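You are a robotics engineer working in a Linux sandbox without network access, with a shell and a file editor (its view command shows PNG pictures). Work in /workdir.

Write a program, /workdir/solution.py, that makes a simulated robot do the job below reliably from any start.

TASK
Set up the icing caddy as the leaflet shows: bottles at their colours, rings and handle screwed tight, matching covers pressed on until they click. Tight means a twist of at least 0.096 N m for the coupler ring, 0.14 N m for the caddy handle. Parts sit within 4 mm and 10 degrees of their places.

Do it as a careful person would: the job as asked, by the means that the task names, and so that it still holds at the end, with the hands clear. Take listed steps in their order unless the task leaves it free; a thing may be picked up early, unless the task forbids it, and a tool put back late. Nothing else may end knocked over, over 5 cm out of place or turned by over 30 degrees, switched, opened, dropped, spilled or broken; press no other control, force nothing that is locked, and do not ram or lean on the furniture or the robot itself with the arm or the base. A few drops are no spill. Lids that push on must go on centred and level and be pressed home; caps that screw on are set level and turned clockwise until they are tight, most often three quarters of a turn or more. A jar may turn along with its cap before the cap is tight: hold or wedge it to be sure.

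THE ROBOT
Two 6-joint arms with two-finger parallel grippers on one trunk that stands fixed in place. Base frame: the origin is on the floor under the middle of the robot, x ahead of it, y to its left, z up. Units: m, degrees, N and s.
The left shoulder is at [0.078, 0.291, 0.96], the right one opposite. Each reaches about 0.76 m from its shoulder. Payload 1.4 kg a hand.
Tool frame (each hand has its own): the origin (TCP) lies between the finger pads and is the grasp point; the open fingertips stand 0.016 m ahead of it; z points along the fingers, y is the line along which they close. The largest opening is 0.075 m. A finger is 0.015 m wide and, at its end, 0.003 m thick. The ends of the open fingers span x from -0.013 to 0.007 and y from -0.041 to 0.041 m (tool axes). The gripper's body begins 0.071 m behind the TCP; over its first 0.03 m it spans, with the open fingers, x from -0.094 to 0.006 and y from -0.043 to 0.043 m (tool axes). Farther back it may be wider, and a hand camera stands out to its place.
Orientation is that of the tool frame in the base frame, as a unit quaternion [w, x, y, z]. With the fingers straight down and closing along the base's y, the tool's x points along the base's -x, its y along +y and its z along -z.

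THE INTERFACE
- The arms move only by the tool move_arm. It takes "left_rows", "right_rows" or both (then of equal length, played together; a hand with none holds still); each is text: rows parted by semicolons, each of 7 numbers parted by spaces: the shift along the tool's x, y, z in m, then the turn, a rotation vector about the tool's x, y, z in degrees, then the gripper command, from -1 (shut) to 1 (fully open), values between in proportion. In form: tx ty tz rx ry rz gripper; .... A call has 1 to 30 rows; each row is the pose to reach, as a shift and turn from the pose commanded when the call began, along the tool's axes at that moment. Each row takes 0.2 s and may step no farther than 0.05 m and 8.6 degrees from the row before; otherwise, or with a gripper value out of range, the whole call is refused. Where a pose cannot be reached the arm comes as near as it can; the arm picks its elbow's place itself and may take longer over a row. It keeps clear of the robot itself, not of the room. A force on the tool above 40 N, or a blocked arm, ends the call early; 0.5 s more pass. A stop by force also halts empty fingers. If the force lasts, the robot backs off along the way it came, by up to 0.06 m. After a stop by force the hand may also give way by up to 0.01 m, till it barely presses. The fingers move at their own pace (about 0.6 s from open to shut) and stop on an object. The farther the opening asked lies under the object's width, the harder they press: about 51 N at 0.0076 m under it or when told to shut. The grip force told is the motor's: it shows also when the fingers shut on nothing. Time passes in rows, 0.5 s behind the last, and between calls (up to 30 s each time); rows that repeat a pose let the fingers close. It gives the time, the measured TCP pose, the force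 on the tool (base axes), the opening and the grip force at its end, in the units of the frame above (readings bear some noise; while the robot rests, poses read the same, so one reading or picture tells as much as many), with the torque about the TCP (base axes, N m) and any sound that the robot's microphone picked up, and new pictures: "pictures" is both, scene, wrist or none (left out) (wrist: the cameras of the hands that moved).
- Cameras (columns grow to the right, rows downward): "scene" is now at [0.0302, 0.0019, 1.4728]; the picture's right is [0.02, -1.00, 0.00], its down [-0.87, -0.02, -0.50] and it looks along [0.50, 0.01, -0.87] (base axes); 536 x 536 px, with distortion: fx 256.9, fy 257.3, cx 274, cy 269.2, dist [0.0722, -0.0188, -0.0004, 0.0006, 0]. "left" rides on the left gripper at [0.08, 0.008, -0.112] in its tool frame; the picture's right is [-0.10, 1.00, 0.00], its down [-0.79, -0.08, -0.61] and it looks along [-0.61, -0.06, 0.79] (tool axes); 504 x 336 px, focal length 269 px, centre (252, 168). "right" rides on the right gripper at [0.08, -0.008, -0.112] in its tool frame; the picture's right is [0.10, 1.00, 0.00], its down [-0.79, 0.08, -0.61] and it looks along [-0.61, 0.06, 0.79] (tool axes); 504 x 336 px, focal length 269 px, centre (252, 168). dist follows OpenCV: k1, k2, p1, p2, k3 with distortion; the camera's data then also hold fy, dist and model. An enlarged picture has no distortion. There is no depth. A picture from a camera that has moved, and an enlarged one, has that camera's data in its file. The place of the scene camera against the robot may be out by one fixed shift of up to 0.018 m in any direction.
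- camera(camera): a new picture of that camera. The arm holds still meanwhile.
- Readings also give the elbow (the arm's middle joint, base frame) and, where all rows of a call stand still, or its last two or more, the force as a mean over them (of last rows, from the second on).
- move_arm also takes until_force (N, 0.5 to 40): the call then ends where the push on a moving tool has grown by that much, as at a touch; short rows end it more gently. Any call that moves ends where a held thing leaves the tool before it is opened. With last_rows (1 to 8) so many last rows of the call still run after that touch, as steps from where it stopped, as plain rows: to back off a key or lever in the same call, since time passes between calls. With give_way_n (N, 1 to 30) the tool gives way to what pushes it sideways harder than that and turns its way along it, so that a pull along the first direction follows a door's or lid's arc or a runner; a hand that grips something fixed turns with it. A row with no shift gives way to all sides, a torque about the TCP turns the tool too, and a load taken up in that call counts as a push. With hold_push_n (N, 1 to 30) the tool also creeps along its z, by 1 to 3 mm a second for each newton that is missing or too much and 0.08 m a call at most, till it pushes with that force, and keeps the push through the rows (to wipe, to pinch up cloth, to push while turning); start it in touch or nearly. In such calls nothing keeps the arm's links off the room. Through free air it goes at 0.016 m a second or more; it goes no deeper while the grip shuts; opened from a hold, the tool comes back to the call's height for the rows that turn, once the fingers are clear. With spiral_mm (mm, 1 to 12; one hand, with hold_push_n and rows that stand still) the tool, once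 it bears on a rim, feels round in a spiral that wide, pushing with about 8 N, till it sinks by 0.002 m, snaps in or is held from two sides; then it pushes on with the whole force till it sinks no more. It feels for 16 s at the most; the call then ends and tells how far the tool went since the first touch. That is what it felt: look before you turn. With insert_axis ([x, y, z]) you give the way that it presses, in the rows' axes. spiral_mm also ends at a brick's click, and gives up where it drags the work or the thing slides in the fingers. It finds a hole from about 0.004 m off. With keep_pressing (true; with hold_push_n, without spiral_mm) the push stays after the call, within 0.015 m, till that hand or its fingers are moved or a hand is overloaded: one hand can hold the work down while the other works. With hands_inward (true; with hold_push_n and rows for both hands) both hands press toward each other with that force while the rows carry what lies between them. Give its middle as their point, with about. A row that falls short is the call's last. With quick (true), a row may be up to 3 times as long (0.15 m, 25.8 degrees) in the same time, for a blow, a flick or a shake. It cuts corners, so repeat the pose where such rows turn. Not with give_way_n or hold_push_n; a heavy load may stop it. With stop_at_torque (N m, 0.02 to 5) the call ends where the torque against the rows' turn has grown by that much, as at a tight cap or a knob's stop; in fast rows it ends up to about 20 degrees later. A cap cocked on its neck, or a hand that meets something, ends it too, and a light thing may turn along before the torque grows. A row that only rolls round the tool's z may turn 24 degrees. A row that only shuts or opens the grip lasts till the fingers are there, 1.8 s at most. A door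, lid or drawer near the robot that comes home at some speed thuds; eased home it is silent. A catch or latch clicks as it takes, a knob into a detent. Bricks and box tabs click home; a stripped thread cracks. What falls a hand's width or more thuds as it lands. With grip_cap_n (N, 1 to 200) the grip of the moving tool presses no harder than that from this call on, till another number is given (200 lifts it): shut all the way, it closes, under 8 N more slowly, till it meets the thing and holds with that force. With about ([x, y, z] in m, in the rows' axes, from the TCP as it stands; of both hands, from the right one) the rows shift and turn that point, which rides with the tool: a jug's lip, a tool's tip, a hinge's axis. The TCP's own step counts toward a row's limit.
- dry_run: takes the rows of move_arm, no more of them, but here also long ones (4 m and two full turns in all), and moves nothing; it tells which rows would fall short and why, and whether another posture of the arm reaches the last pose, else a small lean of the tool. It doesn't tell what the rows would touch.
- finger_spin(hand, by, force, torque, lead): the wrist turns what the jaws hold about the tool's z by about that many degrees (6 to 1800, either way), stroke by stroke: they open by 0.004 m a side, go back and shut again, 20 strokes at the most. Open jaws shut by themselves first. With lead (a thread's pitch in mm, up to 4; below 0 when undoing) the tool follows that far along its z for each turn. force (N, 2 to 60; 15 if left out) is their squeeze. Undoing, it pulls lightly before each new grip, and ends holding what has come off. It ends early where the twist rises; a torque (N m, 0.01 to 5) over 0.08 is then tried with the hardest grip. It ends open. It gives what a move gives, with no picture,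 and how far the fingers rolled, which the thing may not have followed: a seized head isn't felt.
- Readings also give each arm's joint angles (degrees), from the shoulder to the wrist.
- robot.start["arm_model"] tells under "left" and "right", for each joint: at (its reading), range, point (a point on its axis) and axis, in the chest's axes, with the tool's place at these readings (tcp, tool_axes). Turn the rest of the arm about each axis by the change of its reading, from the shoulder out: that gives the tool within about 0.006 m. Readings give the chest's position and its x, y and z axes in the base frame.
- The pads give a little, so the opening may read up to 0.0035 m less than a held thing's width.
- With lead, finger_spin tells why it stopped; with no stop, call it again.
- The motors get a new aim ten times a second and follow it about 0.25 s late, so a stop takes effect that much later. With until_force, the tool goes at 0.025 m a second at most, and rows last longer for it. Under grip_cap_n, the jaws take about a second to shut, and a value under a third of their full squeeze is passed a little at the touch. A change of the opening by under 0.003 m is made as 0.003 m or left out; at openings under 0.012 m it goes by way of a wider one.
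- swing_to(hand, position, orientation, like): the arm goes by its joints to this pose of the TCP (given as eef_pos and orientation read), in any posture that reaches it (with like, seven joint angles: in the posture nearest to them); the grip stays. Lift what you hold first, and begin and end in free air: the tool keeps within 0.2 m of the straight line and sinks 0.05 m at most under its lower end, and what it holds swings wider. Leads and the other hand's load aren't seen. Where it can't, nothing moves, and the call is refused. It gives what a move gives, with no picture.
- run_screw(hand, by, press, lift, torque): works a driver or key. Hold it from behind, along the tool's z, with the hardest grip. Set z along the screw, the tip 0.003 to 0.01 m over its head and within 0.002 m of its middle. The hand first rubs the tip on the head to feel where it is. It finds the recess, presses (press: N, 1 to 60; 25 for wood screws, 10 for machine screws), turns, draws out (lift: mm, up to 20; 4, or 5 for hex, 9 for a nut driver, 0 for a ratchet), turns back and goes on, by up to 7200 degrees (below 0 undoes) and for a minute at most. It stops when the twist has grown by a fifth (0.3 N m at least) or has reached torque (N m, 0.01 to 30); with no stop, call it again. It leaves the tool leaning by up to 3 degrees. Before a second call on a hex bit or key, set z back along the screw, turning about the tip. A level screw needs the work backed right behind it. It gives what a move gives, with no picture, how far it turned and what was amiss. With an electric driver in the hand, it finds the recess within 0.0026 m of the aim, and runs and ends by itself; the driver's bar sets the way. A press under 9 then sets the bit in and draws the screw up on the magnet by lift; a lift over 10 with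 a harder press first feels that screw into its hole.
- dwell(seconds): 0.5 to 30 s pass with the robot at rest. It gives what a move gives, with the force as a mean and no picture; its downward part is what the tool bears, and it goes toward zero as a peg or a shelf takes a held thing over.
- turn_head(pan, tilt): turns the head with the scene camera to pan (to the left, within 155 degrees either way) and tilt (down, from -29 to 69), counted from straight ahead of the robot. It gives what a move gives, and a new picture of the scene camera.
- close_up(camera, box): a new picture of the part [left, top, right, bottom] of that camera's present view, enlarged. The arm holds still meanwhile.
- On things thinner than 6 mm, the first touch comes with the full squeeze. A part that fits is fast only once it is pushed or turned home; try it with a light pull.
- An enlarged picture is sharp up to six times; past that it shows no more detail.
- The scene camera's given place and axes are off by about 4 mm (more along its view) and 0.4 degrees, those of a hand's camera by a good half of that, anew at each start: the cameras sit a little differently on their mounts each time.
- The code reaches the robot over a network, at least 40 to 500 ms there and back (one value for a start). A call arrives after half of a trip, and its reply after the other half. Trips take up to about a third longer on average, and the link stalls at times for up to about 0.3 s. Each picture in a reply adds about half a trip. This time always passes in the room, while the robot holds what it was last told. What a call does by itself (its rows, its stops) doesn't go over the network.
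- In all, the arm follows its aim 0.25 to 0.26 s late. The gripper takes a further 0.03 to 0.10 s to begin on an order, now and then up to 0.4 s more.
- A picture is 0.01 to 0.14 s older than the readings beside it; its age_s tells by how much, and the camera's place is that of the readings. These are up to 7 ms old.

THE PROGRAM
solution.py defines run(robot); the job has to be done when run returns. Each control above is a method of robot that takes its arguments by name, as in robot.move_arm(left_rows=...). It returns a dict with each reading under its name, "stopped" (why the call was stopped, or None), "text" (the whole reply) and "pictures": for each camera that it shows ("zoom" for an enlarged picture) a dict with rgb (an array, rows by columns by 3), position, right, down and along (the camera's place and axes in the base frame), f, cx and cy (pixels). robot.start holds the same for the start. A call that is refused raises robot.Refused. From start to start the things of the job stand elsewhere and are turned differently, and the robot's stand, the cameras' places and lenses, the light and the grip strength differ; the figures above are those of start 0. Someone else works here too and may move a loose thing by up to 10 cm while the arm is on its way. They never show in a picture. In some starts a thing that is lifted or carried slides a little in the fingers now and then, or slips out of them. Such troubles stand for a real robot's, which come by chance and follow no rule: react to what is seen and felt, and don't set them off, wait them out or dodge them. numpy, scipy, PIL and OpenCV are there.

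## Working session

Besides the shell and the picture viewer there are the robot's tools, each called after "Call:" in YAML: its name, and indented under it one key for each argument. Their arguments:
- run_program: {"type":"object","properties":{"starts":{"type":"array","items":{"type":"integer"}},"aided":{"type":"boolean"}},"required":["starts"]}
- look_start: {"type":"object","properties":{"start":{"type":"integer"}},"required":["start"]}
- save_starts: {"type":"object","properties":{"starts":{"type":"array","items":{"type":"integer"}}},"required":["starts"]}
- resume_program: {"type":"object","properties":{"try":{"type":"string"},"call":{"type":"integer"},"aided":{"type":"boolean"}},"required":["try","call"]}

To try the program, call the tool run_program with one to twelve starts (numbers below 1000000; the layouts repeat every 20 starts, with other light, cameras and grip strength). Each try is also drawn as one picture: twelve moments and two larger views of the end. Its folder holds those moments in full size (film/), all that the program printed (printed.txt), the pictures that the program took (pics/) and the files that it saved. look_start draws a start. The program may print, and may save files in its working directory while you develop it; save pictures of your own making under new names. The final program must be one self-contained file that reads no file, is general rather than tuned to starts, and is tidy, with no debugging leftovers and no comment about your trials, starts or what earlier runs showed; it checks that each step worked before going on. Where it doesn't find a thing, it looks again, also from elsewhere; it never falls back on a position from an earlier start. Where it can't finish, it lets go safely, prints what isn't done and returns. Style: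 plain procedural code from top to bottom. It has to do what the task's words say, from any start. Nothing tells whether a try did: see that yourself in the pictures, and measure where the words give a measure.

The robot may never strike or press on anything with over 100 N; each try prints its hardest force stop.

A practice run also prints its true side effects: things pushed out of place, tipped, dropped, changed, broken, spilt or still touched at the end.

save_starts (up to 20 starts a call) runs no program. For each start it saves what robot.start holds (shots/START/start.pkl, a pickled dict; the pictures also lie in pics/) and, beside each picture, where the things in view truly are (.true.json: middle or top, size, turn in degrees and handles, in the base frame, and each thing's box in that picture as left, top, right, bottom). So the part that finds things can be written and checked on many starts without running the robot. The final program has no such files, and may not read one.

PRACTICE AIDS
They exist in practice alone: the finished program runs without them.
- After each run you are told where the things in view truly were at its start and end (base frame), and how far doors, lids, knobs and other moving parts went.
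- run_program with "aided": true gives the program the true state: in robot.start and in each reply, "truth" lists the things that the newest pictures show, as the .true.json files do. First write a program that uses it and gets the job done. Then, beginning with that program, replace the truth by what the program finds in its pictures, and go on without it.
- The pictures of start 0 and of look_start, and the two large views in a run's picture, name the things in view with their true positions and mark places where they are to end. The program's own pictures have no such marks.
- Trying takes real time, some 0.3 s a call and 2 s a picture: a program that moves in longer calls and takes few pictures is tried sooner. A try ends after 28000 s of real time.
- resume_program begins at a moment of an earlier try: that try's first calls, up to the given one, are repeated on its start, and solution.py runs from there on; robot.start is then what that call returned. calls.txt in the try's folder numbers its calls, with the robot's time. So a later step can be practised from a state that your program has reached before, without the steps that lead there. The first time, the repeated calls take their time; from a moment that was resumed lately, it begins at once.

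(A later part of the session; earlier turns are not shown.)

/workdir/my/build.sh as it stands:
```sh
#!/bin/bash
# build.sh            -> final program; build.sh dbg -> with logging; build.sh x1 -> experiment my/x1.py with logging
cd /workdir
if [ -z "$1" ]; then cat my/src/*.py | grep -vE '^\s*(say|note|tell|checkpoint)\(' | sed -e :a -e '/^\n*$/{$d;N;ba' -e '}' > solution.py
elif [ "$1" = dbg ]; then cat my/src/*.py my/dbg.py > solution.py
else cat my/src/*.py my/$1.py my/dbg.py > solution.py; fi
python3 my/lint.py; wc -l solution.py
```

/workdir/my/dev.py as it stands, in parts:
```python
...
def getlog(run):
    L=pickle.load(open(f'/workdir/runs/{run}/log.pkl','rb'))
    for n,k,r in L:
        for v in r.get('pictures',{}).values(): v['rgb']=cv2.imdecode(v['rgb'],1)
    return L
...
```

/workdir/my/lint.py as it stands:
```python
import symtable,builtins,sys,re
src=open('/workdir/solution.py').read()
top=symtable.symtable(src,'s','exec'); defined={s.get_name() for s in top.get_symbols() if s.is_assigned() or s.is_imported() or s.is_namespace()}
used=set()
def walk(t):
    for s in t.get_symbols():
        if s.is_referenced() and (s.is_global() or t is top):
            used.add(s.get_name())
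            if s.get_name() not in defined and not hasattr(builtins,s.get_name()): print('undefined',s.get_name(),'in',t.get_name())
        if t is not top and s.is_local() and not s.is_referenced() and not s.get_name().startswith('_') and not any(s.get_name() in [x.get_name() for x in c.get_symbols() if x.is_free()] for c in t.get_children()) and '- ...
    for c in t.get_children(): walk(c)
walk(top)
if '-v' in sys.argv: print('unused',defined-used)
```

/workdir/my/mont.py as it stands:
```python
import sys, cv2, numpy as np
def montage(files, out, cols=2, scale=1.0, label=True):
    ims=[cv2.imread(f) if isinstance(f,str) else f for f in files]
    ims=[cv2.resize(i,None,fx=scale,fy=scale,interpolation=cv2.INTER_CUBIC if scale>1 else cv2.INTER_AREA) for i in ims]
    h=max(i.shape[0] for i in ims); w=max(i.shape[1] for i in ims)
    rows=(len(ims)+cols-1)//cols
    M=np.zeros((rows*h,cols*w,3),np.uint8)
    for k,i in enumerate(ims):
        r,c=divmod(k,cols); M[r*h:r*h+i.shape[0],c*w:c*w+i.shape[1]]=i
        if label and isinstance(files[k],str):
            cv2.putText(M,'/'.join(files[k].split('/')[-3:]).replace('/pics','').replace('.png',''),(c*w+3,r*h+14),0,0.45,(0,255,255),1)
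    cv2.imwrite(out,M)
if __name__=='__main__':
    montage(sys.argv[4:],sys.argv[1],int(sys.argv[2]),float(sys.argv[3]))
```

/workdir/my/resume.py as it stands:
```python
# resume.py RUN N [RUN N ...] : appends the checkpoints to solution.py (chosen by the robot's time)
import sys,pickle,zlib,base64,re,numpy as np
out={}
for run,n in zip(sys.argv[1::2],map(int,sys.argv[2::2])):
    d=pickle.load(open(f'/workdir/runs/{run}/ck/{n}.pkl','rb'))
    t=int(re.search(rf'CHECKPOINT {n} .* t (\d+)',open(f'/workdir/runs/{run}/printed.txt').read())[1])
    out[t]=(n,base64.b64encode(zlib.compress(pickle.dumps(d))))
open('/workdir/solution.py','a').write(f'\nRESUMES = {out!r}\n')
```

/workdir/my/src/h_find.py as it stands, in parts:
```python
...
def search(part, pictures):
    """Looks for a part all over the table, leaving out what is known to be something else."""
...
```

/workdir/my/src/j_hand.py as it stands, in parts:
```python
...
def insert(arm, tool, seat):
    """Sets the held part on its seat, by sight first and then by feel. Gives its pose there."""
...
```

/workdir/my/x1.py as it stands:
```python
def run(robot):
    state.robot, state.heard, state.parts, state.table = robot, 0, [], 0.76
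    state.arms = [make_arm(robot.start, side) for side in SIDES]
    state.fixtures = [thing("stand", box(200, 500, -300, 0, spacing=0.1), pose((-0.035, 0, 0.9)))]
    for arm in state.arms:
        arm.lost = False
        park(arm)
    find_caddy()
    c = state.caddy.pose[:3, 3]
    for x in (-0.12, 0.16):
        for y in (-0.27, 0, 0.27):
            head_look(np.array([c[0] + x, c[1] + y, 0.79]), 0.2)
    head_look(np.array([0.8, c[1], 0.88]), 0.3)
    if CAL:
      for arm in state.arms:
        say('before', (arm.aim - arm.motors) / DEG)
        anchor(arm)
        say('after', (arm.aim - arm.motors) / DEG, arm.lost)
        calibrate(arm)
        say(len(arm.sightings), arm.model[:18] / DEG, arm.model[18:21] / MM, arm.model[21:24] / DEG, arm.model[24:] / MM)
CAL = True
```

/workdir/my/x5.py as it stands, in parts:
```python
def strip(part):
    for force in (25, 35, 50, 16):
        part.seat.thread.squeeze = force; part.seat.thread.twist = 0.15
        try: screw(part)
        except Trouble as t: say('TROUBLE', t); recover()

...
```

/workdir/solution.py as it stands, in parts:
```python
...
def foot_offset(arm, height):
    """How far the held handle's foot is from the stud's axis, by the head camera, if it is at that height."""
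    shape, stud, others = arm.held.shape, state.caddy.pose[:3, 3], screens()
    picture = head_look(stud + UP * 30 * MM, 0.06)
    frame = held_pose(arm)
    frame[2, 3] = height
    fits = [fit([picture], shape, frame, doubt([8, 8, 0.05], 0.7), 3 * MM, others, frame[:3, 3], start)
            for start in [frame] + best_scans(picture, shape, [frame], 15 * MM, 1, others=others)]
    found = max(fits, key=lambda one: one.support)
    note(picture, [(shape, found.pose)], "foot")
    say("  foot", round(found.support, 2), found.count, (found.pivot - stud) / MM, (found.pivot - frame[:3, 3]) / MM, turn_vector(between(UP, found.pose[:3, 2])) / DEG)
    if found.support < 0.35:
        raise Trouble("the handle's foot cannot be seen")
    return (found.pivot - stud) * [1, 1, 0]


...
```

```bash
cd /workdir && sed -i 's|turn_vector(between(UP, found.pose\[:3, 2\])) / DEG|between(UP, found.pose[:3, 2]) / DEG|' my/src/j_hand.py && grep -n "between(UP" my/src/j_hand.py | cut -c1-80 && my/build.sh x5 && python3 my/resume.py 023_start7 472
```

```text
206:    say("  foot", round(found.support, 2), found.count, (found.pivot - stud)
1756 solution.py
```

Call:
resume_program:
  try: "023_start7"
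  call: 472
  aided: true

```text
start 7: the program ran to its end; ended at 2368 s after 496 calls; force stops 0; side effects: none; picture: runs/025_start7/film.png
truly, at the start (base frame, m): red icing bottle middle [0.353, 0.148, 0.809], turned -90.0 degrees; icing tip middle [0.437, -0.131, 0.785], turned -6.0 degrees; yellow icing bottle middle [0.53, 0.26, 0.821], turned -90.0 degrees; icing tip middle [0.322, -0.203, 0.773], turned -29.0 degrees; green icing bottle middle [0.53, 0.18, 0.821], turned -90.0 degrees; icing tip middle [0.685, -0.211, 0.764], turned -67.0 degrees; blue icing bottle middle [0.345, 0.218, 0.809], turned -175.0 degrees; icing tip middle [0.415, -0.28, 0.785], turned -90.0 degrees; tip brush middle [0.53, 0.33, 0.82], turned -90.0 degrees; coupler ring middle [0.485, -0.1, 0.774], turned -90.0 degrees; red tip cover middle [0.555, -0.22, 0.786], turned -90.0 degrees; coupler ring middle [0.485, -0.16, 0.774], turned -90.0 degrees; yellow tip cover middle [0.607, -0.125, 0.781], turned 0.0 degrees; coupler ring middle [0.44, -0.219, 0.774], turned 159.0 degrees; green tip cover middle [0.555, -0.28, 0.786], turned -90.0 degrees; coupler ring middle [0.485, -0.28, 0.774], turned -90.0 degrees
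truly, at the end (base frame, m): red icing bottle middle [0.517, 0.069, 0.829], turned -95.0 degrees; icing tip middle [0.437, -0.131, 0.785], turned -6.0 degrees; yellow icing bottle middle [0.514, -0.016, 0.829], turned -91.0 degrees; green icing bottle middle [0.433, 0.072, 0.829], turned 179.0 degrees; icing tip middle [0.685, -0.211, 0.764], turned -67.0 degrees; blue icing bottle middle [0.43, -0.014, 0.829], turned 179.0 degrees; icing tip middle [0.415, -0.28, 0.785], turned -90.0 degrees; tip brush middle [0.406, 0.03, 0.828], turned -122.0 degrees; coupler ring middle [0.485, -0.1, 0.774], turned -90.0 degrees; red tip cover middle [0.518, 0.069, 0.899], turned -43.0 degrees; coupler ring middle [0.485, -0.16, 0.774], turned -90.0 degrees; yellow tip cover middle [0.608, -0.125, 0.781], turned 0.0 degrees; coupler ring middle [0.5, -0.225, 0.774], turned 157.0 degrees; green tip cover middle [0.555, -0.28, 0.786], turned -90.0 degrees; coupler ring middle [0.517, 0.069, 0.87], turned -3.0 degrees; blue tip cover middle [0.555, -0.16, 0.786], turned -90.0 degrees
37]   height 0.69 49 [-1.68 -1.41  0.4 ] -1.6
[437]    TRUTH [([0.517, 0.069, 0.87], -3.0, 0)] believed [526.  60. 875.]
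[438]   width 37.2 37.4
[439]    twist 285 0.43 [-0.42  5.43 -1.6 ]
[443]   seat 0.72 66 [-2.28  0.58  1.65]
[443]   height 0.7 49 [ 0.34  0.38 -0.24] -2.2
[443]    TRUTH [([0.517, 0.069, 0.87], -3.0, 0)] believed [526.  60. 875.]
[444]   width 37.0 37.4
[445]    twist 255 0.06 [1.98 4.65 1.02]
[448]   seat 0.41 48 [-0.93 -1.47  1.45]
[448]   height 0.53 49 [-0.94 -0.44  0.46] -1.8
[448]    TRUTH [([0.517, 0.068, 0.87], 0.0, 0)] believed [526.  60. 875.]
[449]   width 37.4 37.4
[450]    twist 285 0.44 [-0.67  5.25 -1.61]
[454]   seat 0.72 64 [-1.72  1.3   1.68]
[454]   height 0.64 47 [ 1.23  0.99 -0.2 ] -2.2
[454]    TRUTH [([0.517, 0.069, 0.87], -3.0, 0)] believed [526.  60. 875.]
[455]   width 37.2 37.4
[456]    twist 255 0.02 [ 1.62  4.88 -0.38]
[459]   seat 0.67 50 [-1.   -2.68  1.3 ]
[459]   height 0.71 47 [-0.62 -0.75  0.28] -1.8
[459]    TRUTH [([0.517, 0.069, 0.87], -3.0, 0)] believed [526.  60. 875.]
[460]   width 37.2 37.4
[461]    twist 285 0.07 [0.96 3.06 1.29]
  [462] STOP stopped in row 5 (left hand): the held thing left the tool; the commanded pose is now the measured one []
[462] TROUBLE the left hand was stopped
[462] SCREW ring left 60 60
[465]   part ring 0.68 60 [-1.28  0.86  0.22] [0.03 0.02 0.  ]
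[467]   reach 1 [ 0.39 -0.78 -0.17] 0.39
[468]   width 37.0 37.4
[469]    twist 255 0.47 [ 1.4   4.44 -1.3 ]
[473]   seat 0.72 69 [-2.34  0.71  1.32]
[473]   height 0.69 48 [-0.76  0.05 -0.91] -2.0
[473]    TRUTH [([0.517, 0.069, 0.87], -3.0, 0)] believed [526.  60. 875.]
[474]   width 36.9 37.4
[475]    twist 255 0.69 [0.76 2.08 1.45]
[478]   seat 0.7 46 [-2.47  0.99  1.42]
[478]   height 0.61 47 [-0.36 -0.19 -0.05] -2.2
[478]    TRUTH [([0.517, 0.069, 0.87], -3.0, 0)] believed [526.  60. 875.]
[479] SCREW ring left 60 60
[482]   part ring 0.66 59 [-1.95  1.53  0.12] [0.04 0.   0.  ]
[484]   reach 1 [-0.73 -1.26 -0.06] 0.53
[485]   width 37.4 37.4
[486]    twist 255 0.24 [ 1.59  1.02 -0.54]
[490]   seat 0.72 73 [-2.34  0.64  1.31]
[490]   height 0.65 49 [-0.26 -0.27 -0.87] -2.1
[490]    TRUTH [([0.517, 0.069, 0.87], -3.0, 0)] believed [526.  60. 875.]
[491]   width 37.4 37.4
[492]    twist 255 0.22 [1.46 1.13 0.68]
[495]   seat 0.69 47 [-1.87  1.78  1.4 ]
[495]   height 0.65 49 [ 0.39  0.42 -0.01] -2.2
[495]    TRUTH [([0.517, 0.069, 0.87], -3.0, 0)] believed [526.  60. 875.]
real time 2587 robot 2570 calls 497 sim 2367.4
```

```bash
cd /workdir; grep -vE "reach [0-9]|  seat |width" runs/025_start7/printed.txt | cut -c1-150 | sed 's/  */ /g' | head -150
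```

```text
=== CHECKPOINT 472 handle None t 1045
[6] PLAN handle left 50 4.3 1 [-25. 39. 112. 24. 55. 97.] [ 34. 15. 104. 9. 93. 2.]
[10] part handle 0.59 131 [-1.3 2.51 -4.2 ] [-1.49 -0.67 -2.15]
[17] held 0.76 109 1 [ 0.16 -0.15 0.59] [ 0.42 0.77 -0.47]
[22] foot 0.68 93 [-0.17 -0.16 25.71] [ 1.83 -0.63 0. ] [ 0.3 0.38 -0. ]
[23] lower 16.0 0 [-0.54 -0.42 16.01]
[24] lower 8.0 0.6 [-4.22 2.36 4.58]
[25] lower 0.0 2 [-1.13 1.17 0.15]
[26] foot 0.6 87 [-0.46 0.17 4.2 ] [ 2.5 -1.63 0. ] [-0.06 0.39 0. ]
[26] TRUTH [] believed [482. 20. 889.]
[30] held 0.76 111 1 [0.13 0.03 0.14] [ 0.03 0.16 -0.05]
[35] foot 0.68 92 [ 4.13 -3.33 25.99] [ 4.32 -3.86 0. ] [-0.53 -0. 0. ]
[36] lower 16.0 0 [ 0.09 0.1 16.73]
[37] lower 8.0 0.6 [-3.83 1.14 4.78]
[38] lower 0.0 2 [ 0.67 -3.25 0.14]
[39] foot 0.61 83 [-1.01 -0.37 4.2 ] [ 2.64 -0.98 -0. ] [-0.25 0.04 0. ]
[39] TRUTH [] believed [481. 19. 889.]
[43] held 0.77 112 1 [ 0.22 -0.04 0.3 ] [-0.15 -0.43 0.16]
[47] foot 0.71 94 [ 2.18 -1.38 25.36] [ 2.84 -2.15 0. ] [ 0.16 0.08 -0. ]
[48] lower 16.0 0 [-1.33 -0.34 15.68]
[49] lower 8.0 0.6 [-3.61 0.27 5.62]
[50] lower 0.0 2 [-2.26 -1.32 -0.19]
[51] foot 0.63 89 [-2.15 -1.09 4.2 ] [ 2.95 -1.93 0. ] [-0.13 0.33 0. ]
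[52] lower 16.0 0 [-3.27 1.14 14.11]
[53] lower 16.0 0 [-3.01 -0.51 14.39]
[54] lower 8.0 0.6 [-4.5 0.47 4.83]
[55] lower 0.0 2 [-3.95 -2.01 0.01]
[56] foot 0.63 90 [-2.08 -1.07 4.2 ] [ 2.98 -2.09 0. ] [-0.13 0.53 0. ]
[57] lower 16.0 0 [-2.57 1.02 14.69]
[58] lower 16.0 0 [-2.8 0.93 15.39]
[59] lower 8.0 0.6 [ 0.91 -1.52 10.06]
[60] foot 0.71 89 [ 3.84 1.66 14.2 ] [ 2.38 -0.69 0. ] [ 0.3 -0.23 0. ]
[61] lower 16.0 0 [-1.54 0.54 15.47]
[62] lower 16.0 0 [-3.29 0.77 15.4 ]
[63] lower 8.0 0.6 [-4.94 0.24 4.24]
[64] lower 0.0 2 [-2.52 -1.66 0.01]
[65] foot 0.63 93 [-5.57 -1.06 4.2 ] [-0.64 -2.01 -0. ] [ 0.14 0.46 -0. ]
[66] lower 16.0 0 [-2.87 -0.32 14.8 ]
[67] held 0.73 113 1 [-0.91 -0.08 1.16] [-0.11 -0.1 0.13]
[68] lower 16.0 0 [-1.91 -0.28 16.32]
[69] lower 8.0 0.6 [-0.31 -1.39 9.73]
[70] foot 0.72 95 [ 3.11 1.01 14.2 ] [ 1.54 -0.99 0. ] [-0.04 -0.01 0. ]
[71] lower 16.0 0 [-2.12 0.88 15.43]
[72] lower 16.0 0 [-0.95 0.62 15.94]
[73] lower 8.0 0.6 [-0.1 -0.94 9.74]
[74] foot 0.71 92 [-0.19 1.38 14.2 ] [ 0.89 -0.22 0. ] [ 0.22 -0.06 0. ]
[75] lower 16.0 0 [-2.96 1.55 14.44]
[76] lower 16.0 0 [-2.48 1.09 14.94]
[77] lower 8.0 0.6 [-2.54 -0.66 7.54]
[78] foot 0.67 92 [-4.13 -0.76 14.2 ] [-0.62 -1.43 0. ] [ 0.03 0.43 -0. ]
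[79] lower 16.0 0 [-1.44 -0.23 15.74]
[80] lower 16.0 0 [-1.44 -0.46 16.42]
[81] lower 8.0 0.6 [-0.68 -0.66 9.92]
[82] foot 0.72 95 [ 1.56 1.9 14.2 ] [-0.19 0.37 0. ] [ 0.51 0.12 -0. ]
[83] lower 16.0 0 [-1.93 0.3 15.92]
[84] held 0.71 116 1 [-0.06 -0.07 -0.15] [-0.08 0.64 0.13]
[85] lower 16.0 0 [-0.99 -0.21 16.73]
[86] lower 8.0 0.6 [-4.9 0.66 5.06]
[87] lower 0.0 2 [-6.15 0.5 -0.42]
[88] foot 0.63 89 [-2.16 -1.09 4.2 ] [ 2.43 -2.07 0. ] [ 0.04 0.87 -0. ]
[89] lower 16.0 0 [-1.66 -0.03 14.92]
[90] lower 16.0 0 [-2.88 0.81 14.82]
[91] lower 8.0 0.6 [-0.32 -1.44 10.01]
[92] foot 0.69 92 [ 1.58 0.81 14.2 ] [-1.68 0.87 0. ] [ 0.87 -0.03 0. ]
[93] lower 16.0 0 [-1.27 -0.85 16.42]
[94] lower 16.0 0 [-1.24 0.47 15.83]
[95] lower 8.0 0.6 [-0.65 -0.66 10.03]
[96] foot 0.73 93 [-1.99 2.99 14.2 ] [-3.32 3.08 0. ] [ 1.37 -0.09 0. ]
[97] lower 16.0 0 [-2.64 -0.15 15.03]
[98] lower 16.0 0 [-1.33 0.73 16.51]
[99] lower 8.0 0.6 [-3.2 0.08 6.33]
[100] foot 0.67 95 [-4.54 -0.82 14.2 ] [-4.51 1. 0. ] [ 0.96 0.53 -0. ]
[101] lower 16.0 0 [-1.11 -0.47 16.81]
[102] held 0.72 117 1 [-0.03 -0.01 -0.1 ] [-0.07 -0.12 0.1 ]
[103] lower 16.0 0 [-1.13 0.66 16.19]
[104] lower 8.0 0.6 [-0.35 -1.24 9.79]
[105] foot 0.73 96 [ 3.99 -0.86 14.2 ] [-2.7 1.53 0. ] [ 0.96 0.02 -0. ]
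[106] lower 16.0 0 [-2.95 0.56 15.19]
[107] lower 16.0 0 [-1.94 1.01 16.31]
[108] lower 8.0 0.6 [0.16 0.48 9.91]
[109] foot 0.72 97 [-1.88 3.06 14.2 ] [-5.57 3.12 0. ] [ 1.73 -0.01 0. ]
[110] lower 16.0 0 [-0.97 0.14 15.6 ]
[111] lower 16.0 0 [-0.92 0.17 15.58]
[112] lower 8.0 0.6 [-4.91 1.09 5.22]
[113] lower 0.0 2 [-9.9 4.39 -1.22]
[114] foot 0.64 91 [-2.22 -1.18 4.2 ] [ 1.85 -1.92 0. ] [-0.06 1.29 0. ]
[115] lower 16.0 0 [-13.03 6.74 0.3 ]
[116] lower 16.0 0 [-14.88 6.59 0.03]
[117] lower 8.0 0.6 [-14.33 5.74 -0.14]
[118] lower 0.0 2 [-13.15 4.02 -1.2 ]
[119] foot 0.64 94 [-2.21 -0.98 4.2 ] [ 2.59 -2.74 0. ] [ 0.11 1.68 -0. ]
[120] lower 16.0 0 [-15.32 5.9 0.31]
[121] held 0.74 109 1 [-0.2 -0.01 -1.1 ] [-0.01 -0.06 0.03]
[122] lower 16.0 0 [-17.19 5.34 1.3 ]
[123] lower 8.0 0.6 [-16.02 4.4 0.44]
[124] lower 0.0 2 [-15.25 3.23 -0.81]
[125] foot 0.63 94 [-2.02 -1.06 4.2 ] [ 3.3 -3.69 0. ] [-0.02 1.82 0. ]
[126] lower 16.0 0 [-17.44 5.15 0.93]
[127] lower 16.0 0 [-20.55 4.12 1.16]
[128] lower 8.0 0.6 [-19.27 2.76 0.56]
[129] lower 0.0 2 [-17.54 1.45 -0.62]
[130] foot 0.63 107 [-2.08 -0.96 4.2 ] [ 2.76 -3.51 0. ] [ 0.1 1.96 -0. ]
[131] lower 16.0 0 [-20.38 3.49 1.06]
[132] lower 16.0 0 [-21.6 3.38 0.99]
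[133] lower 8.0 0.6 [-19.91 1.69 0.46]
[134] lower 0.0 2 [-18.48 0.29 -0.61]
[135] foot 0.63 112 [-1.95 -0.84 4.2 ] [ 2.99 -2.99 0. ] [ 0.21 2.13 -0. ]
[136] lower 16.0 0 [-21.16 2.36 1.14]
[137] lower 16.0 0 [-22.21 1.81 1.06]
[138] lower 8.0 0.6 [-20.44 0.94 0.46]
[139] lower 0.0 2 [-19.52 -0.62 -0.6 ]
[140] foot 0.65 111 [-1.8 -0.82 4.2 ] [ 3.55 -3.03 0. ] [ 0.21 2.29 -0. ]
[140] TRUTH [] believed [482. 20. 888.]
[143] sits left 0.74 129 [-0.99 -0.14 1.56] 0.5
[143] TRUTH [] believed [484. 18. 889.]
=== CHECKPOINT 615 handle None t 1517
[143] SCREW handle left 40 135
[146] part handle 0.75 145 [-1.87 0.02 1.94] [-0.21 0.14 0. ]
[150] twist -71 0.04 [ 1.58 1.19 -0.58]
[151] twist -105 0.08 [ 2.17 0.72 -0.63]
[156] height 0.77 123 [-1.5 -1.19 -0.62] 5.3
[156] TRUTH [] believed [484. 18. 889.]
[158] twist -4 0.08 [ 0.94 0.85 -1.78]
[159] twist -38 0.05 [ 0.78 0.48 -2.32]
[160] twist -71 0.05 [ 1.83 2.01 -2.76]
[161] twist -105 0.07 [ 2.39 0.85 -3. ]
[166] height 0.76 121 [-1.38 -1.1 -0.14] 4.7
[166] TRUTH [] believed [484. 18. 889.]
[168] twist -4 0.09 [0.55 1. 0.92]
[169] twist -38 0.02 [1.08 1.71 0.77]
[170] twist -71 0.05 [ 1.74 2.35 -0.16]
[171] twist -105 0.02 [ 2.98 2.18 -0.23]
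[175] height 0.75 123 [-1.16 -0.76 0.46] 4.7
[175] TRUTH [] believed [484. 18. 889.]
[177] twist -4 0.07 [0.53 1.36 1.5 ]
[178] twist -38 0.06 [1.47 3.02 0.77]
[179] twist -71 0.04 [2.41 3.14 0.22]
[180] twist -105 0.04 [3.35 2.57 0.25]
[184] height 0.77 120 [-0.98 -0.51 0.23] 4.5
[184] TRUTH [] believed [484. 18. 889.]
[186] twist -4 0.05 [ 0.19 1.76 -1.35]
[187] twist -38 0.02 [ 0.45 2.69 -1.6 ]
[188] twist -71 0.02 [ 2.17 3.92 -2.34]
[189] twist -105 0.04 [ 4.31 3.74 -2.61]
[193] height 0.77 123 [-0.75 -0.08 -0.09] 4.0
[193] TRUTH [] believed [484. 18. 888.]
[195] twist -4 0.07 [0.69 1.98 1.89]
[196] twist -38 0.1 [0.74 3.1 1.54]
[197] twist -71 0.03 [2.36 3.63 0.69]
[198] twist -105 0.08 [4.2 3.37 0.69]
```

```bash
cd /workdir && grep -vE "reach [0-9]|  seat |width" runs/025_start7/printed.txt | sed -n '151,400p' | python3 -c "
import sys,re
out=[]
for l in sys.stdin:
    m=re.match(r'\[(\d+)\]\s+twist (\S+) (\S+)',l)
    if m: out.append(m[3]); continue
    if 'TRUTH []' in l: continue
    m=re.match(r'\[(\d+)\]\s+height (\S+) .* (\S+)$',l)
    if m: out.append(f'(h{m[3]})'); continue
    m=re.search(r'TRUTH \[\((.*)\)\]',l)
    if m: out.append('T'+m[1].replace(' ','')); continue
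    out.append('\n'+re.sub(' +',' ',l.strip())[:110]+'\n')
print(' '.join(out))"; python3 - <<'EOF'
import sys; sys.path.insert(0,'/workdir/my')
from dev import *
L=getlog('025_start7'); last=None
for i,(n,k,r) in enumerate(L):
    t=[(t['name'][:6],t['centre'],t['yaw']) for t in r.get('truth') or [] if t['name'] in('yellow icing bottle','caddy handle')]
    if t and str(t)!=last: print(i,t); last=str(t)
EOF
```

```text
(h3.8) 0.02 0.04 0.04 0.09 (h3.7) 0.04 0.07 0.08 0.06 (h3.1) 0.06 0.04 0.02 0.09 (h2.6) 0.03 0.05 0.05 0.06 (h2.3) 0.06 0.08 0.01 0.05 (h2.0) 0.26 (h1.9) 0.16 0.16 (h1.9) 0.14 0.18 0.22 0.21 (h1.6) 0.2 0.25 (h1.9) 0.17 0.19 (h1.8) 0.16 0.21 0.16 0.17 (h2.0) 0.13 0.19 0.15 0.12 (h1.8) 0.16 0.18 0.17 0.14 (h2.0) 0.12 0.22 0.22 0.2 (h2.0) 0.12 0.16 0.18 0.25 (h2.0) 0.2 0.26 (h2.0) 
=== CHECKPOINT 804 strip t 1955
 
[332] SCREW handle left 40 135
 
[335] part handle 0.75 149 [-2.59 -1.04 2.22] [-0.2 0.12 -0. ]
 0.21 (h1.8) 0.23 (h1.9) 
[350] SCREW handle left 40 135
 
[353] part handle 0.75 146 [-2.23 -0.35 2.35] [-0.21 0.14 -0. ]
 0.33 (h1.9) 0.31 (h2.0) 
[366] SCREW handle left 40 135
 
[369] part handle 0.76 143 [-2.64 -1.11 1.83] [-0.22 0.15 -0. ]
 0.35 (h2.0) 0.36 (h1.9) 
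[383] SCREW handle left 40 135
 
[386] part handle 0.75 143 [-2.25 -0.28 2.17] [-0.21 0.14 -0. ]
 0.17 (h1.8) 0.19 (h1.9) 
[401] SCREW ring left 60 60
 
[404] part ring 0.7 59 [-2.31 1.98 0.25] [0.04 0.04 0. ]
 0.0 (h-2.2) T[0.517,0.069,0.87],0.0,0 0.05 
[415] STOP stopped in row 6 (left hand): the held thing left the tool; the commanded pose is now the measured 
 
[415] TROUBLE the left hand was stopped
 
[415] SCREW ring left 60 60
 
[418] part ring 0.7 58 [-1.17 0.92 0.22] [ 0.06 -0.01 -0. ]
 0.06 (h-1.2) T[0.516,0.068,0.87],0.0,0 0.38 (h-2.2) T[0.517,0.069,0.87],-3.0,0 0.01 (h-1.6) T[0.517,0.069,0.87],-3.0,0 0.43 (h-2.2) T[0.517,0.069,0.87],-3.0,0 0.06 (h-1.8) T[0.517,0.068,0.87],0.0,0 0.44 (h-2.2) T[0.517,0.069,0.87],-3.0,0 0.02 (h-1.8) T[0.517,0.069,0.87],-3.0,0 0.07 
[462] STOP stopped in row 5 (left hand): the held thing left the tool; the commanded pose is now the measured 
 
[462] TROUBLE the left hand was stopped
 
[462] SCREW ring left 60 60
 
[465] part ring 0.68 60 [-1.28 0.86 0.22] [0.03 0.02 0. ]
 0.47 (h-2.0) T[0.517,0.069,0.87],-3.0,0 0.69 (h-2.2) T[0.517,0.069,0.87],-3.0,0 
[479] SCREW ring left 60 60
 
[482] part ring 0.66 59 [-1.95 1.53 0.12] [0.04 0. 0. ]
 0.24 (h-2.1) T[0.517,0.069,0.87],-3.0,0 0.22 (h-2.2) T[0.517,0.069,0.87],-3.0,0 
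real time 2587 robot 2570 calls 497 sim 2367.4

0 [('yellow', [0.517, -0.013, 0.829], -90.0)]
27 [('yellow', [0.516, -0.014, 0.829], -90.0)]
38 [('yellow', [0.515, -0.014, 0.829], -90.0)]
40 [('yellow', [0.514, -0.015, 0.829], -91.0)]
138 [('yellow', [0.515, -0.015, 0.829], -91.0)]
295 [('yellow', [0.514, -0.015, 0.829], -91.0)]
327 [('yellow', [0.514, -0.016, 0.829], -91.0)]
```

```bash
cd /workdir && wc -l my/src/*.py && cat my/build.sh
```

```text
   81 my/src/a_head.py
   68 my/src/b_shapes.py
   49 my/src/c_kit.py
  164 my/src/d_vision.py
  207 my/src/e_arm.py
  118 my/src/f_room.py
  111 my/src/g_look.py
  211 my/src/h_find.py
  184 my/src/i_plan.py
  358 my/src/j_hand.py
  123 my/src/k_job.py
 1674 total
#!/bin/bash
# build.sh            -> final program; build.sh dbg -> with logging; build.sh x1 -> experiment my/x1.py with logging
cd /workdir
if [ -z "$1" ]; then cat my/src/*.py | grep -vE '^\s*(say|note|tell|checkpoint)\(' | sed -e :a -e '/^\n*$/{$d;N;ba' -e '}' > solution.py
elif [ "$1" = dbg ]; then cat my/src/*.py my/dbg.py > solution.py
else cat my/src/*.py my/$1.py my/dbg.py > solution.py; fi
python3 my/lint.py; wc -l solution.py
```

```bash
cd /workdir && cat my/src/a_head.py my/src/b_shapes.py my/src/c_kit.py
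```

```text
"""Sets up the icing caddy: brush, bottles, tips, rings, covers and handle, in the leaflet's order.

All poses are 4 x 4 matrices in metres. The world frame is the base frame as the head camera sees it.
A part's frame lies in the middle of its foot with z along its axis; the caddy's lies in the middle of its top.
"""
import functools
from types import SimpleNamespace as Record

import cv2
import numpy as np
from scipy.optimize import least_squares, linear_sum_assignment
from scipy.sparse.csgraph import dijkstra
from scipy.spatial import ConvexHull
from scipy.spatial.transform import Rotation

MM = 0.001
DEG = np.pi / 180
UP = np.array([0.0, 0.0, 1.0])
SIDES = {"left": 1, "right": -1}

state = Record()


class Trouble(Exception):
    """A step did not work; the caller looks again and tries anew."""


# ---------------------------------------------------------------- poses

def pose(position=(0, 0, 0), axes=np.eye(3)):
    position, axes = np.asarray(position, float), np.asarray(axes, float)
    out = np.zeros(np.broadcast_shapes(position.shape[:-1], axes.shape[:-2]) + (4, 4))
    out[..., :3, :3], out[..., :3, 3], out[..., 3, 3] = axes, position, 1
    return out


def turn(vector):
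    vector = np.array(vector, float)
    return Rotation.from_rotvec(vector.reshape(-1, 3)).as_matrix().reshape(vector.shape + (3,))


def turn_vector(axes):
    return Rotation.from_matrix(axes).as_rotvec()


def inverse(frame):
    return np.linalg.inv(frame)


def apply(frame, points):
    return np.asarray(points) @ np.swapaxes(frame[..., :3, :3], -1, -2) + (
        frame[:3, 3] if frame.ndim == 2 else frame[..., None, :3, 3])


def shifted(frame, shift):
    return pose(shift) @ frame


def turned(frame, vector, pivot):
    axes = turn(vector)
    return pose(pivot - axes @ pivot, axes) @ frame


def unit(vector):
    return vector / (np.linalg.norm(vector, axis=-1, keepdims=True) + 1e-12)


def norm(vector):
    return np.linalg.norm(vector, axis=-1)


def between(a, b):
    """The shortest turn that lays direction a on direction b."""
    axis = np.cross(a, b)
    return unit(axis) * np.arctan2(norm(axis), a @ b)


def tilt_of(frame):
    return np.arccos(np.clip(frame[2, 2], -1, 1))


# ---------------------------------------------------------------- shapes

def sections(rows, count, stretch):
    """Cross-sections (height, half width[, corner radius]) in mm, as rings of points."""
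    angle = (np.arange(count) + 0.5) * 2 * np.pi / count
    cos, sin = np.cos(angle), np.sin(angle)
    rings = []
    for row in rows:
        height, half, corner = row[0], row[1], row[-1]
        rings.append(np.column_stack([np.sign(cos) * (half - corner) + corner * cos,
                                      np.sign(sin) * (half - corner + stretch) + corner * sin,
                                      np.full(count, height)]))
    return np.array(rings) * MM


def strokes(start, end, first, second, sharp, spacing):
    """Samples of straight edges: point, direction, the normals of the two faces, sharpness."""
    length = norm(end - start)
    count = np.maximum(np.round(length / spacing), 1).astype(int)
    edge = np.repeat(np.arange(len(start)), count)
    share = (np.arange(len(edge)) - (np.cumsum(count) - count)[edge] + 0.5) / count[edge]
    table = np.column_stack([start, unit(end - start), first, second, sharp])[edge]
    table[:, :3] += (end - start)[edge] * share[:, None]
    return table[length[edge] > 0.2 * MM]


def loft_edges(rows, stretch, spacing):
    rings = sections(rows, 12 if rows[0][-1] < 1 < rows[0][1] else 40 if rows[0][1] > 6 else 20, stretch)
    following = np.roll(rings, -1, axis=1)
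    faces = unit(np.cross(following[1:] - rings[:-1], rings[1:] - following[:-1]))
    caps = np.concatenate([np.broadcast_to(-UP, faces[:1].shape), faces, np.broadcast_to(UP, faces[:1].shape)])
    tables = []
    for edge in ((rings, following, caps[:-1], caps[1:]),
                 (rings[:-1], rings[1:], np.roll(faces, 1, axis=1), faces)):
        start, end, first, second = (part.reshape(-1, 3) for part in edge)
        tables.append(strokes(start, end, first, second, (first * second).sum(1) < 0.6, spacing))
    return np.vstack(tables)


def mark(height, facing, half, corner=None, centre=(0, 0), stretch=0, spacing=2 * MM):
    """An outline on a level face: the rim of a hole or of a label."""
    count = 4 if corner == 0 else max(16, 4 * int(half * 0.8))
    ring = sections([(height, half, half if corner is None else corner)], count, stretch)[0]
    ring += np.array([*centre, 0]) * MM
    normal = np.tile(UP * facing, (count, 1))
    return strokes(ring, np.roll(ring, -1, axis=0), normal, normal, np.ones(count), spacing)


def hull_planes(points):
    planes = ConvexHull(points).equations
    return planes[np.unique(planes.round(4), axis=0, return_index=True)[1]]


def solid(lofts, marks=(), stretch=0, spacing=2 * MM):
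    """A shape made of convex lofts: edges for the cameras, planes and skin points for clearance."""
    edges = np.vstack([loft_edges(rows, stretch, spacing) for rows in lofts] + list(marks))
    pieces = [sections(rows, 12, stretch).reshape(-1, 3) for rows in lofts]
    skin = edges[np.unique(np.round(edges[:, :3] / (9 * MM)), axis=0, return_index=True)[1], :3]
    low, high = edges[:, 2].min(), edges[:, 2].max()
    middle = np.array([0, 0, (low + high) / 2])
    return Record(edges=edges, pieces=pieces, hulls=[hull_planes(piece) for piece in pieces], skin=skin,
                  corners=np.vstack(pieces), height=high, middle=middle, size=norm(edges[:, :3] - middle).max())


def box(half_x, half_y, low, high, marks=(), spacing=4 * MM):
    return solid([[(low, half_x, 0.1), (high, half_x, 0.1)]], marks, half_y - half_x, spacing)


# ---------------------------------------------------------------- the kit and the gripper (sizes in mm)

SOCKETS = np.array([[42, 42, 0], [42, -42, 0], [-42, 42, 0], [-42, -42, 0]]) * MM
LABELS = SOCKETS * [75 / 42, 1, 0]
BRUSH_HOLE = np.array([-68, 0, 0]) * MM
CADDY_HEIGHT, TRAY_HEIGHT = 32.3 * MM, 12 * MM

CADDY = solid([[(-32.3, 85, 0.1), (0, 85, 0.1)]],
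              [mark(0, 1, 23.15, 0, socket[:2] / MM, spacing=4 * MM) for socket in SOCKETS]
              + [mark(0, 1, 6.5, 0, label[:2] / MM, 15.5, 4 * MM) for label in LABELS]
              + [mark(0, 1, 7.25, None, BRUSH_HOLE[:2] / MM, spacing=4 * MM)], spacing=5 * MM)
CADDY.edges = CADDY.edges[CADDY.edges[:, 2] > -0.1 * MM]
TRAY = box(120, 339.5, -12, 0, spacing=3 * MM)
HOLDER, PEG = box(14.5, 14.5, 0, 20), solid([[(0, 3.3), (14, 3.3)]])
HOLDER_PLACE, PEG_PLACE = np.array([[30, 300, 0], [-75, 300, 0]]) * MM
LEAFLET = box(1.5, 210, 0, 300, spacing=8 * MM)

SHAPES = {
    "brush": solid([[(0, 4.8), (74, 4.8)], [(74, 4.8), (81, 5.5), (109, 0.5)]]),
    "bottle": solid([[(0, 19.4, 4.6), (1.3, 20.35, 5.6), (75.3, 20.35, 5.6), (85.8, 14.3, 11.1)], [(85.8, 14.4), (99.7, 14.4)],
                     [(99.7, 9.6), (107.8, 9.6), (110.7, 6.5)]], [mark(110.7, 1, 4.9)]),
    "tip": solid([[(1.6, 11.9), (13.3, 11.9), (37.9, 3.9)]],
                 [mark(1.6, 1, 13.8), mark(37.9, 1, 3.4), mark(0, -1, 13.8), mark(0, -1, 10.5)]),
    "ring": solid([[(0, 18.8), (15.4, 18.8), (16.5, 17.8)]], [mark(16.5, 1, 17.8), mark(16.5, 1, 12.35), mark(0, -1, 15)]),
    "cover": solid([[(0, 15.5), (37, 15.5), (40, 13.5)]], [mark(40, 1, 13.5), mark(0, -1, 13.5)]),
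    "handle": solid([[(0, 7.45), (134.4, 7.45)], [(134.4, 7.45), (142.7, 15.25), (158, 15.25), (160.4, 14.3), (162, 11.7)]]),
}


def block(rows, spacing):
    """A convex piece of the gripper from rows (z, x from, x to, y from, y to): its planes and its skin."""
    rows = np.array(rows, float)
    counts = np.ceil([np.ptp(rows[:, 1:3]), np.ptp(rows[:, 3:]), np.ptp(rows[:, 0])] / np.float64(spacing))
    share = np.stack(np.meshgrid(*(np.linspace(0, 1, int(count) + 1) for count in counts)), -1).reshape(-1, 3)
    share = share[(share % 1 == 0).any(1)]
    z, x0, x1, y0, y1 = (rows[0] + share[:, 2:] * (rows[1] - rows[0])).T
    skin = np.column_stack([x0 + share[:, 0] * (x1 - x0), y0 + share[:, 1] * (y1 - y0), z]) * MM
    return Record(planes=hull_planes(skin), skin=skin)


FINGER = [block([(16, -6, 7, 0, 3), (-15, -33, 7, 0, 6)], 6),
          block([(-15, -33, 7, 0, 6), (-48, -70, 7, 0, 18)], 11),
          block([(-48, -70, 7, 0, 18), (-58, -98, 7, 0, 24)], 14),
          block([(-58, -98, 7, 0, 28), (-80, -98, 7, 0, 28)], 22)]
PALM = [block([(-65, -98, 7, -47, 47), (-100, -98, 7, -47, 47)], 13),
        block([(-100, -76, -12, -31, 31), (-205, -76, -12, -31, 31)], 21),
        block([(-121, -12, 78, -14, 14), (-133, -12, 78, -14, 14)], 14),
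        block([(-108, 73, 107, -22, 22), (-142, 73, 107, -22, 22)], 15)]
CAMERA_PLACE = np.array([85, 0, -120]) * MM
```

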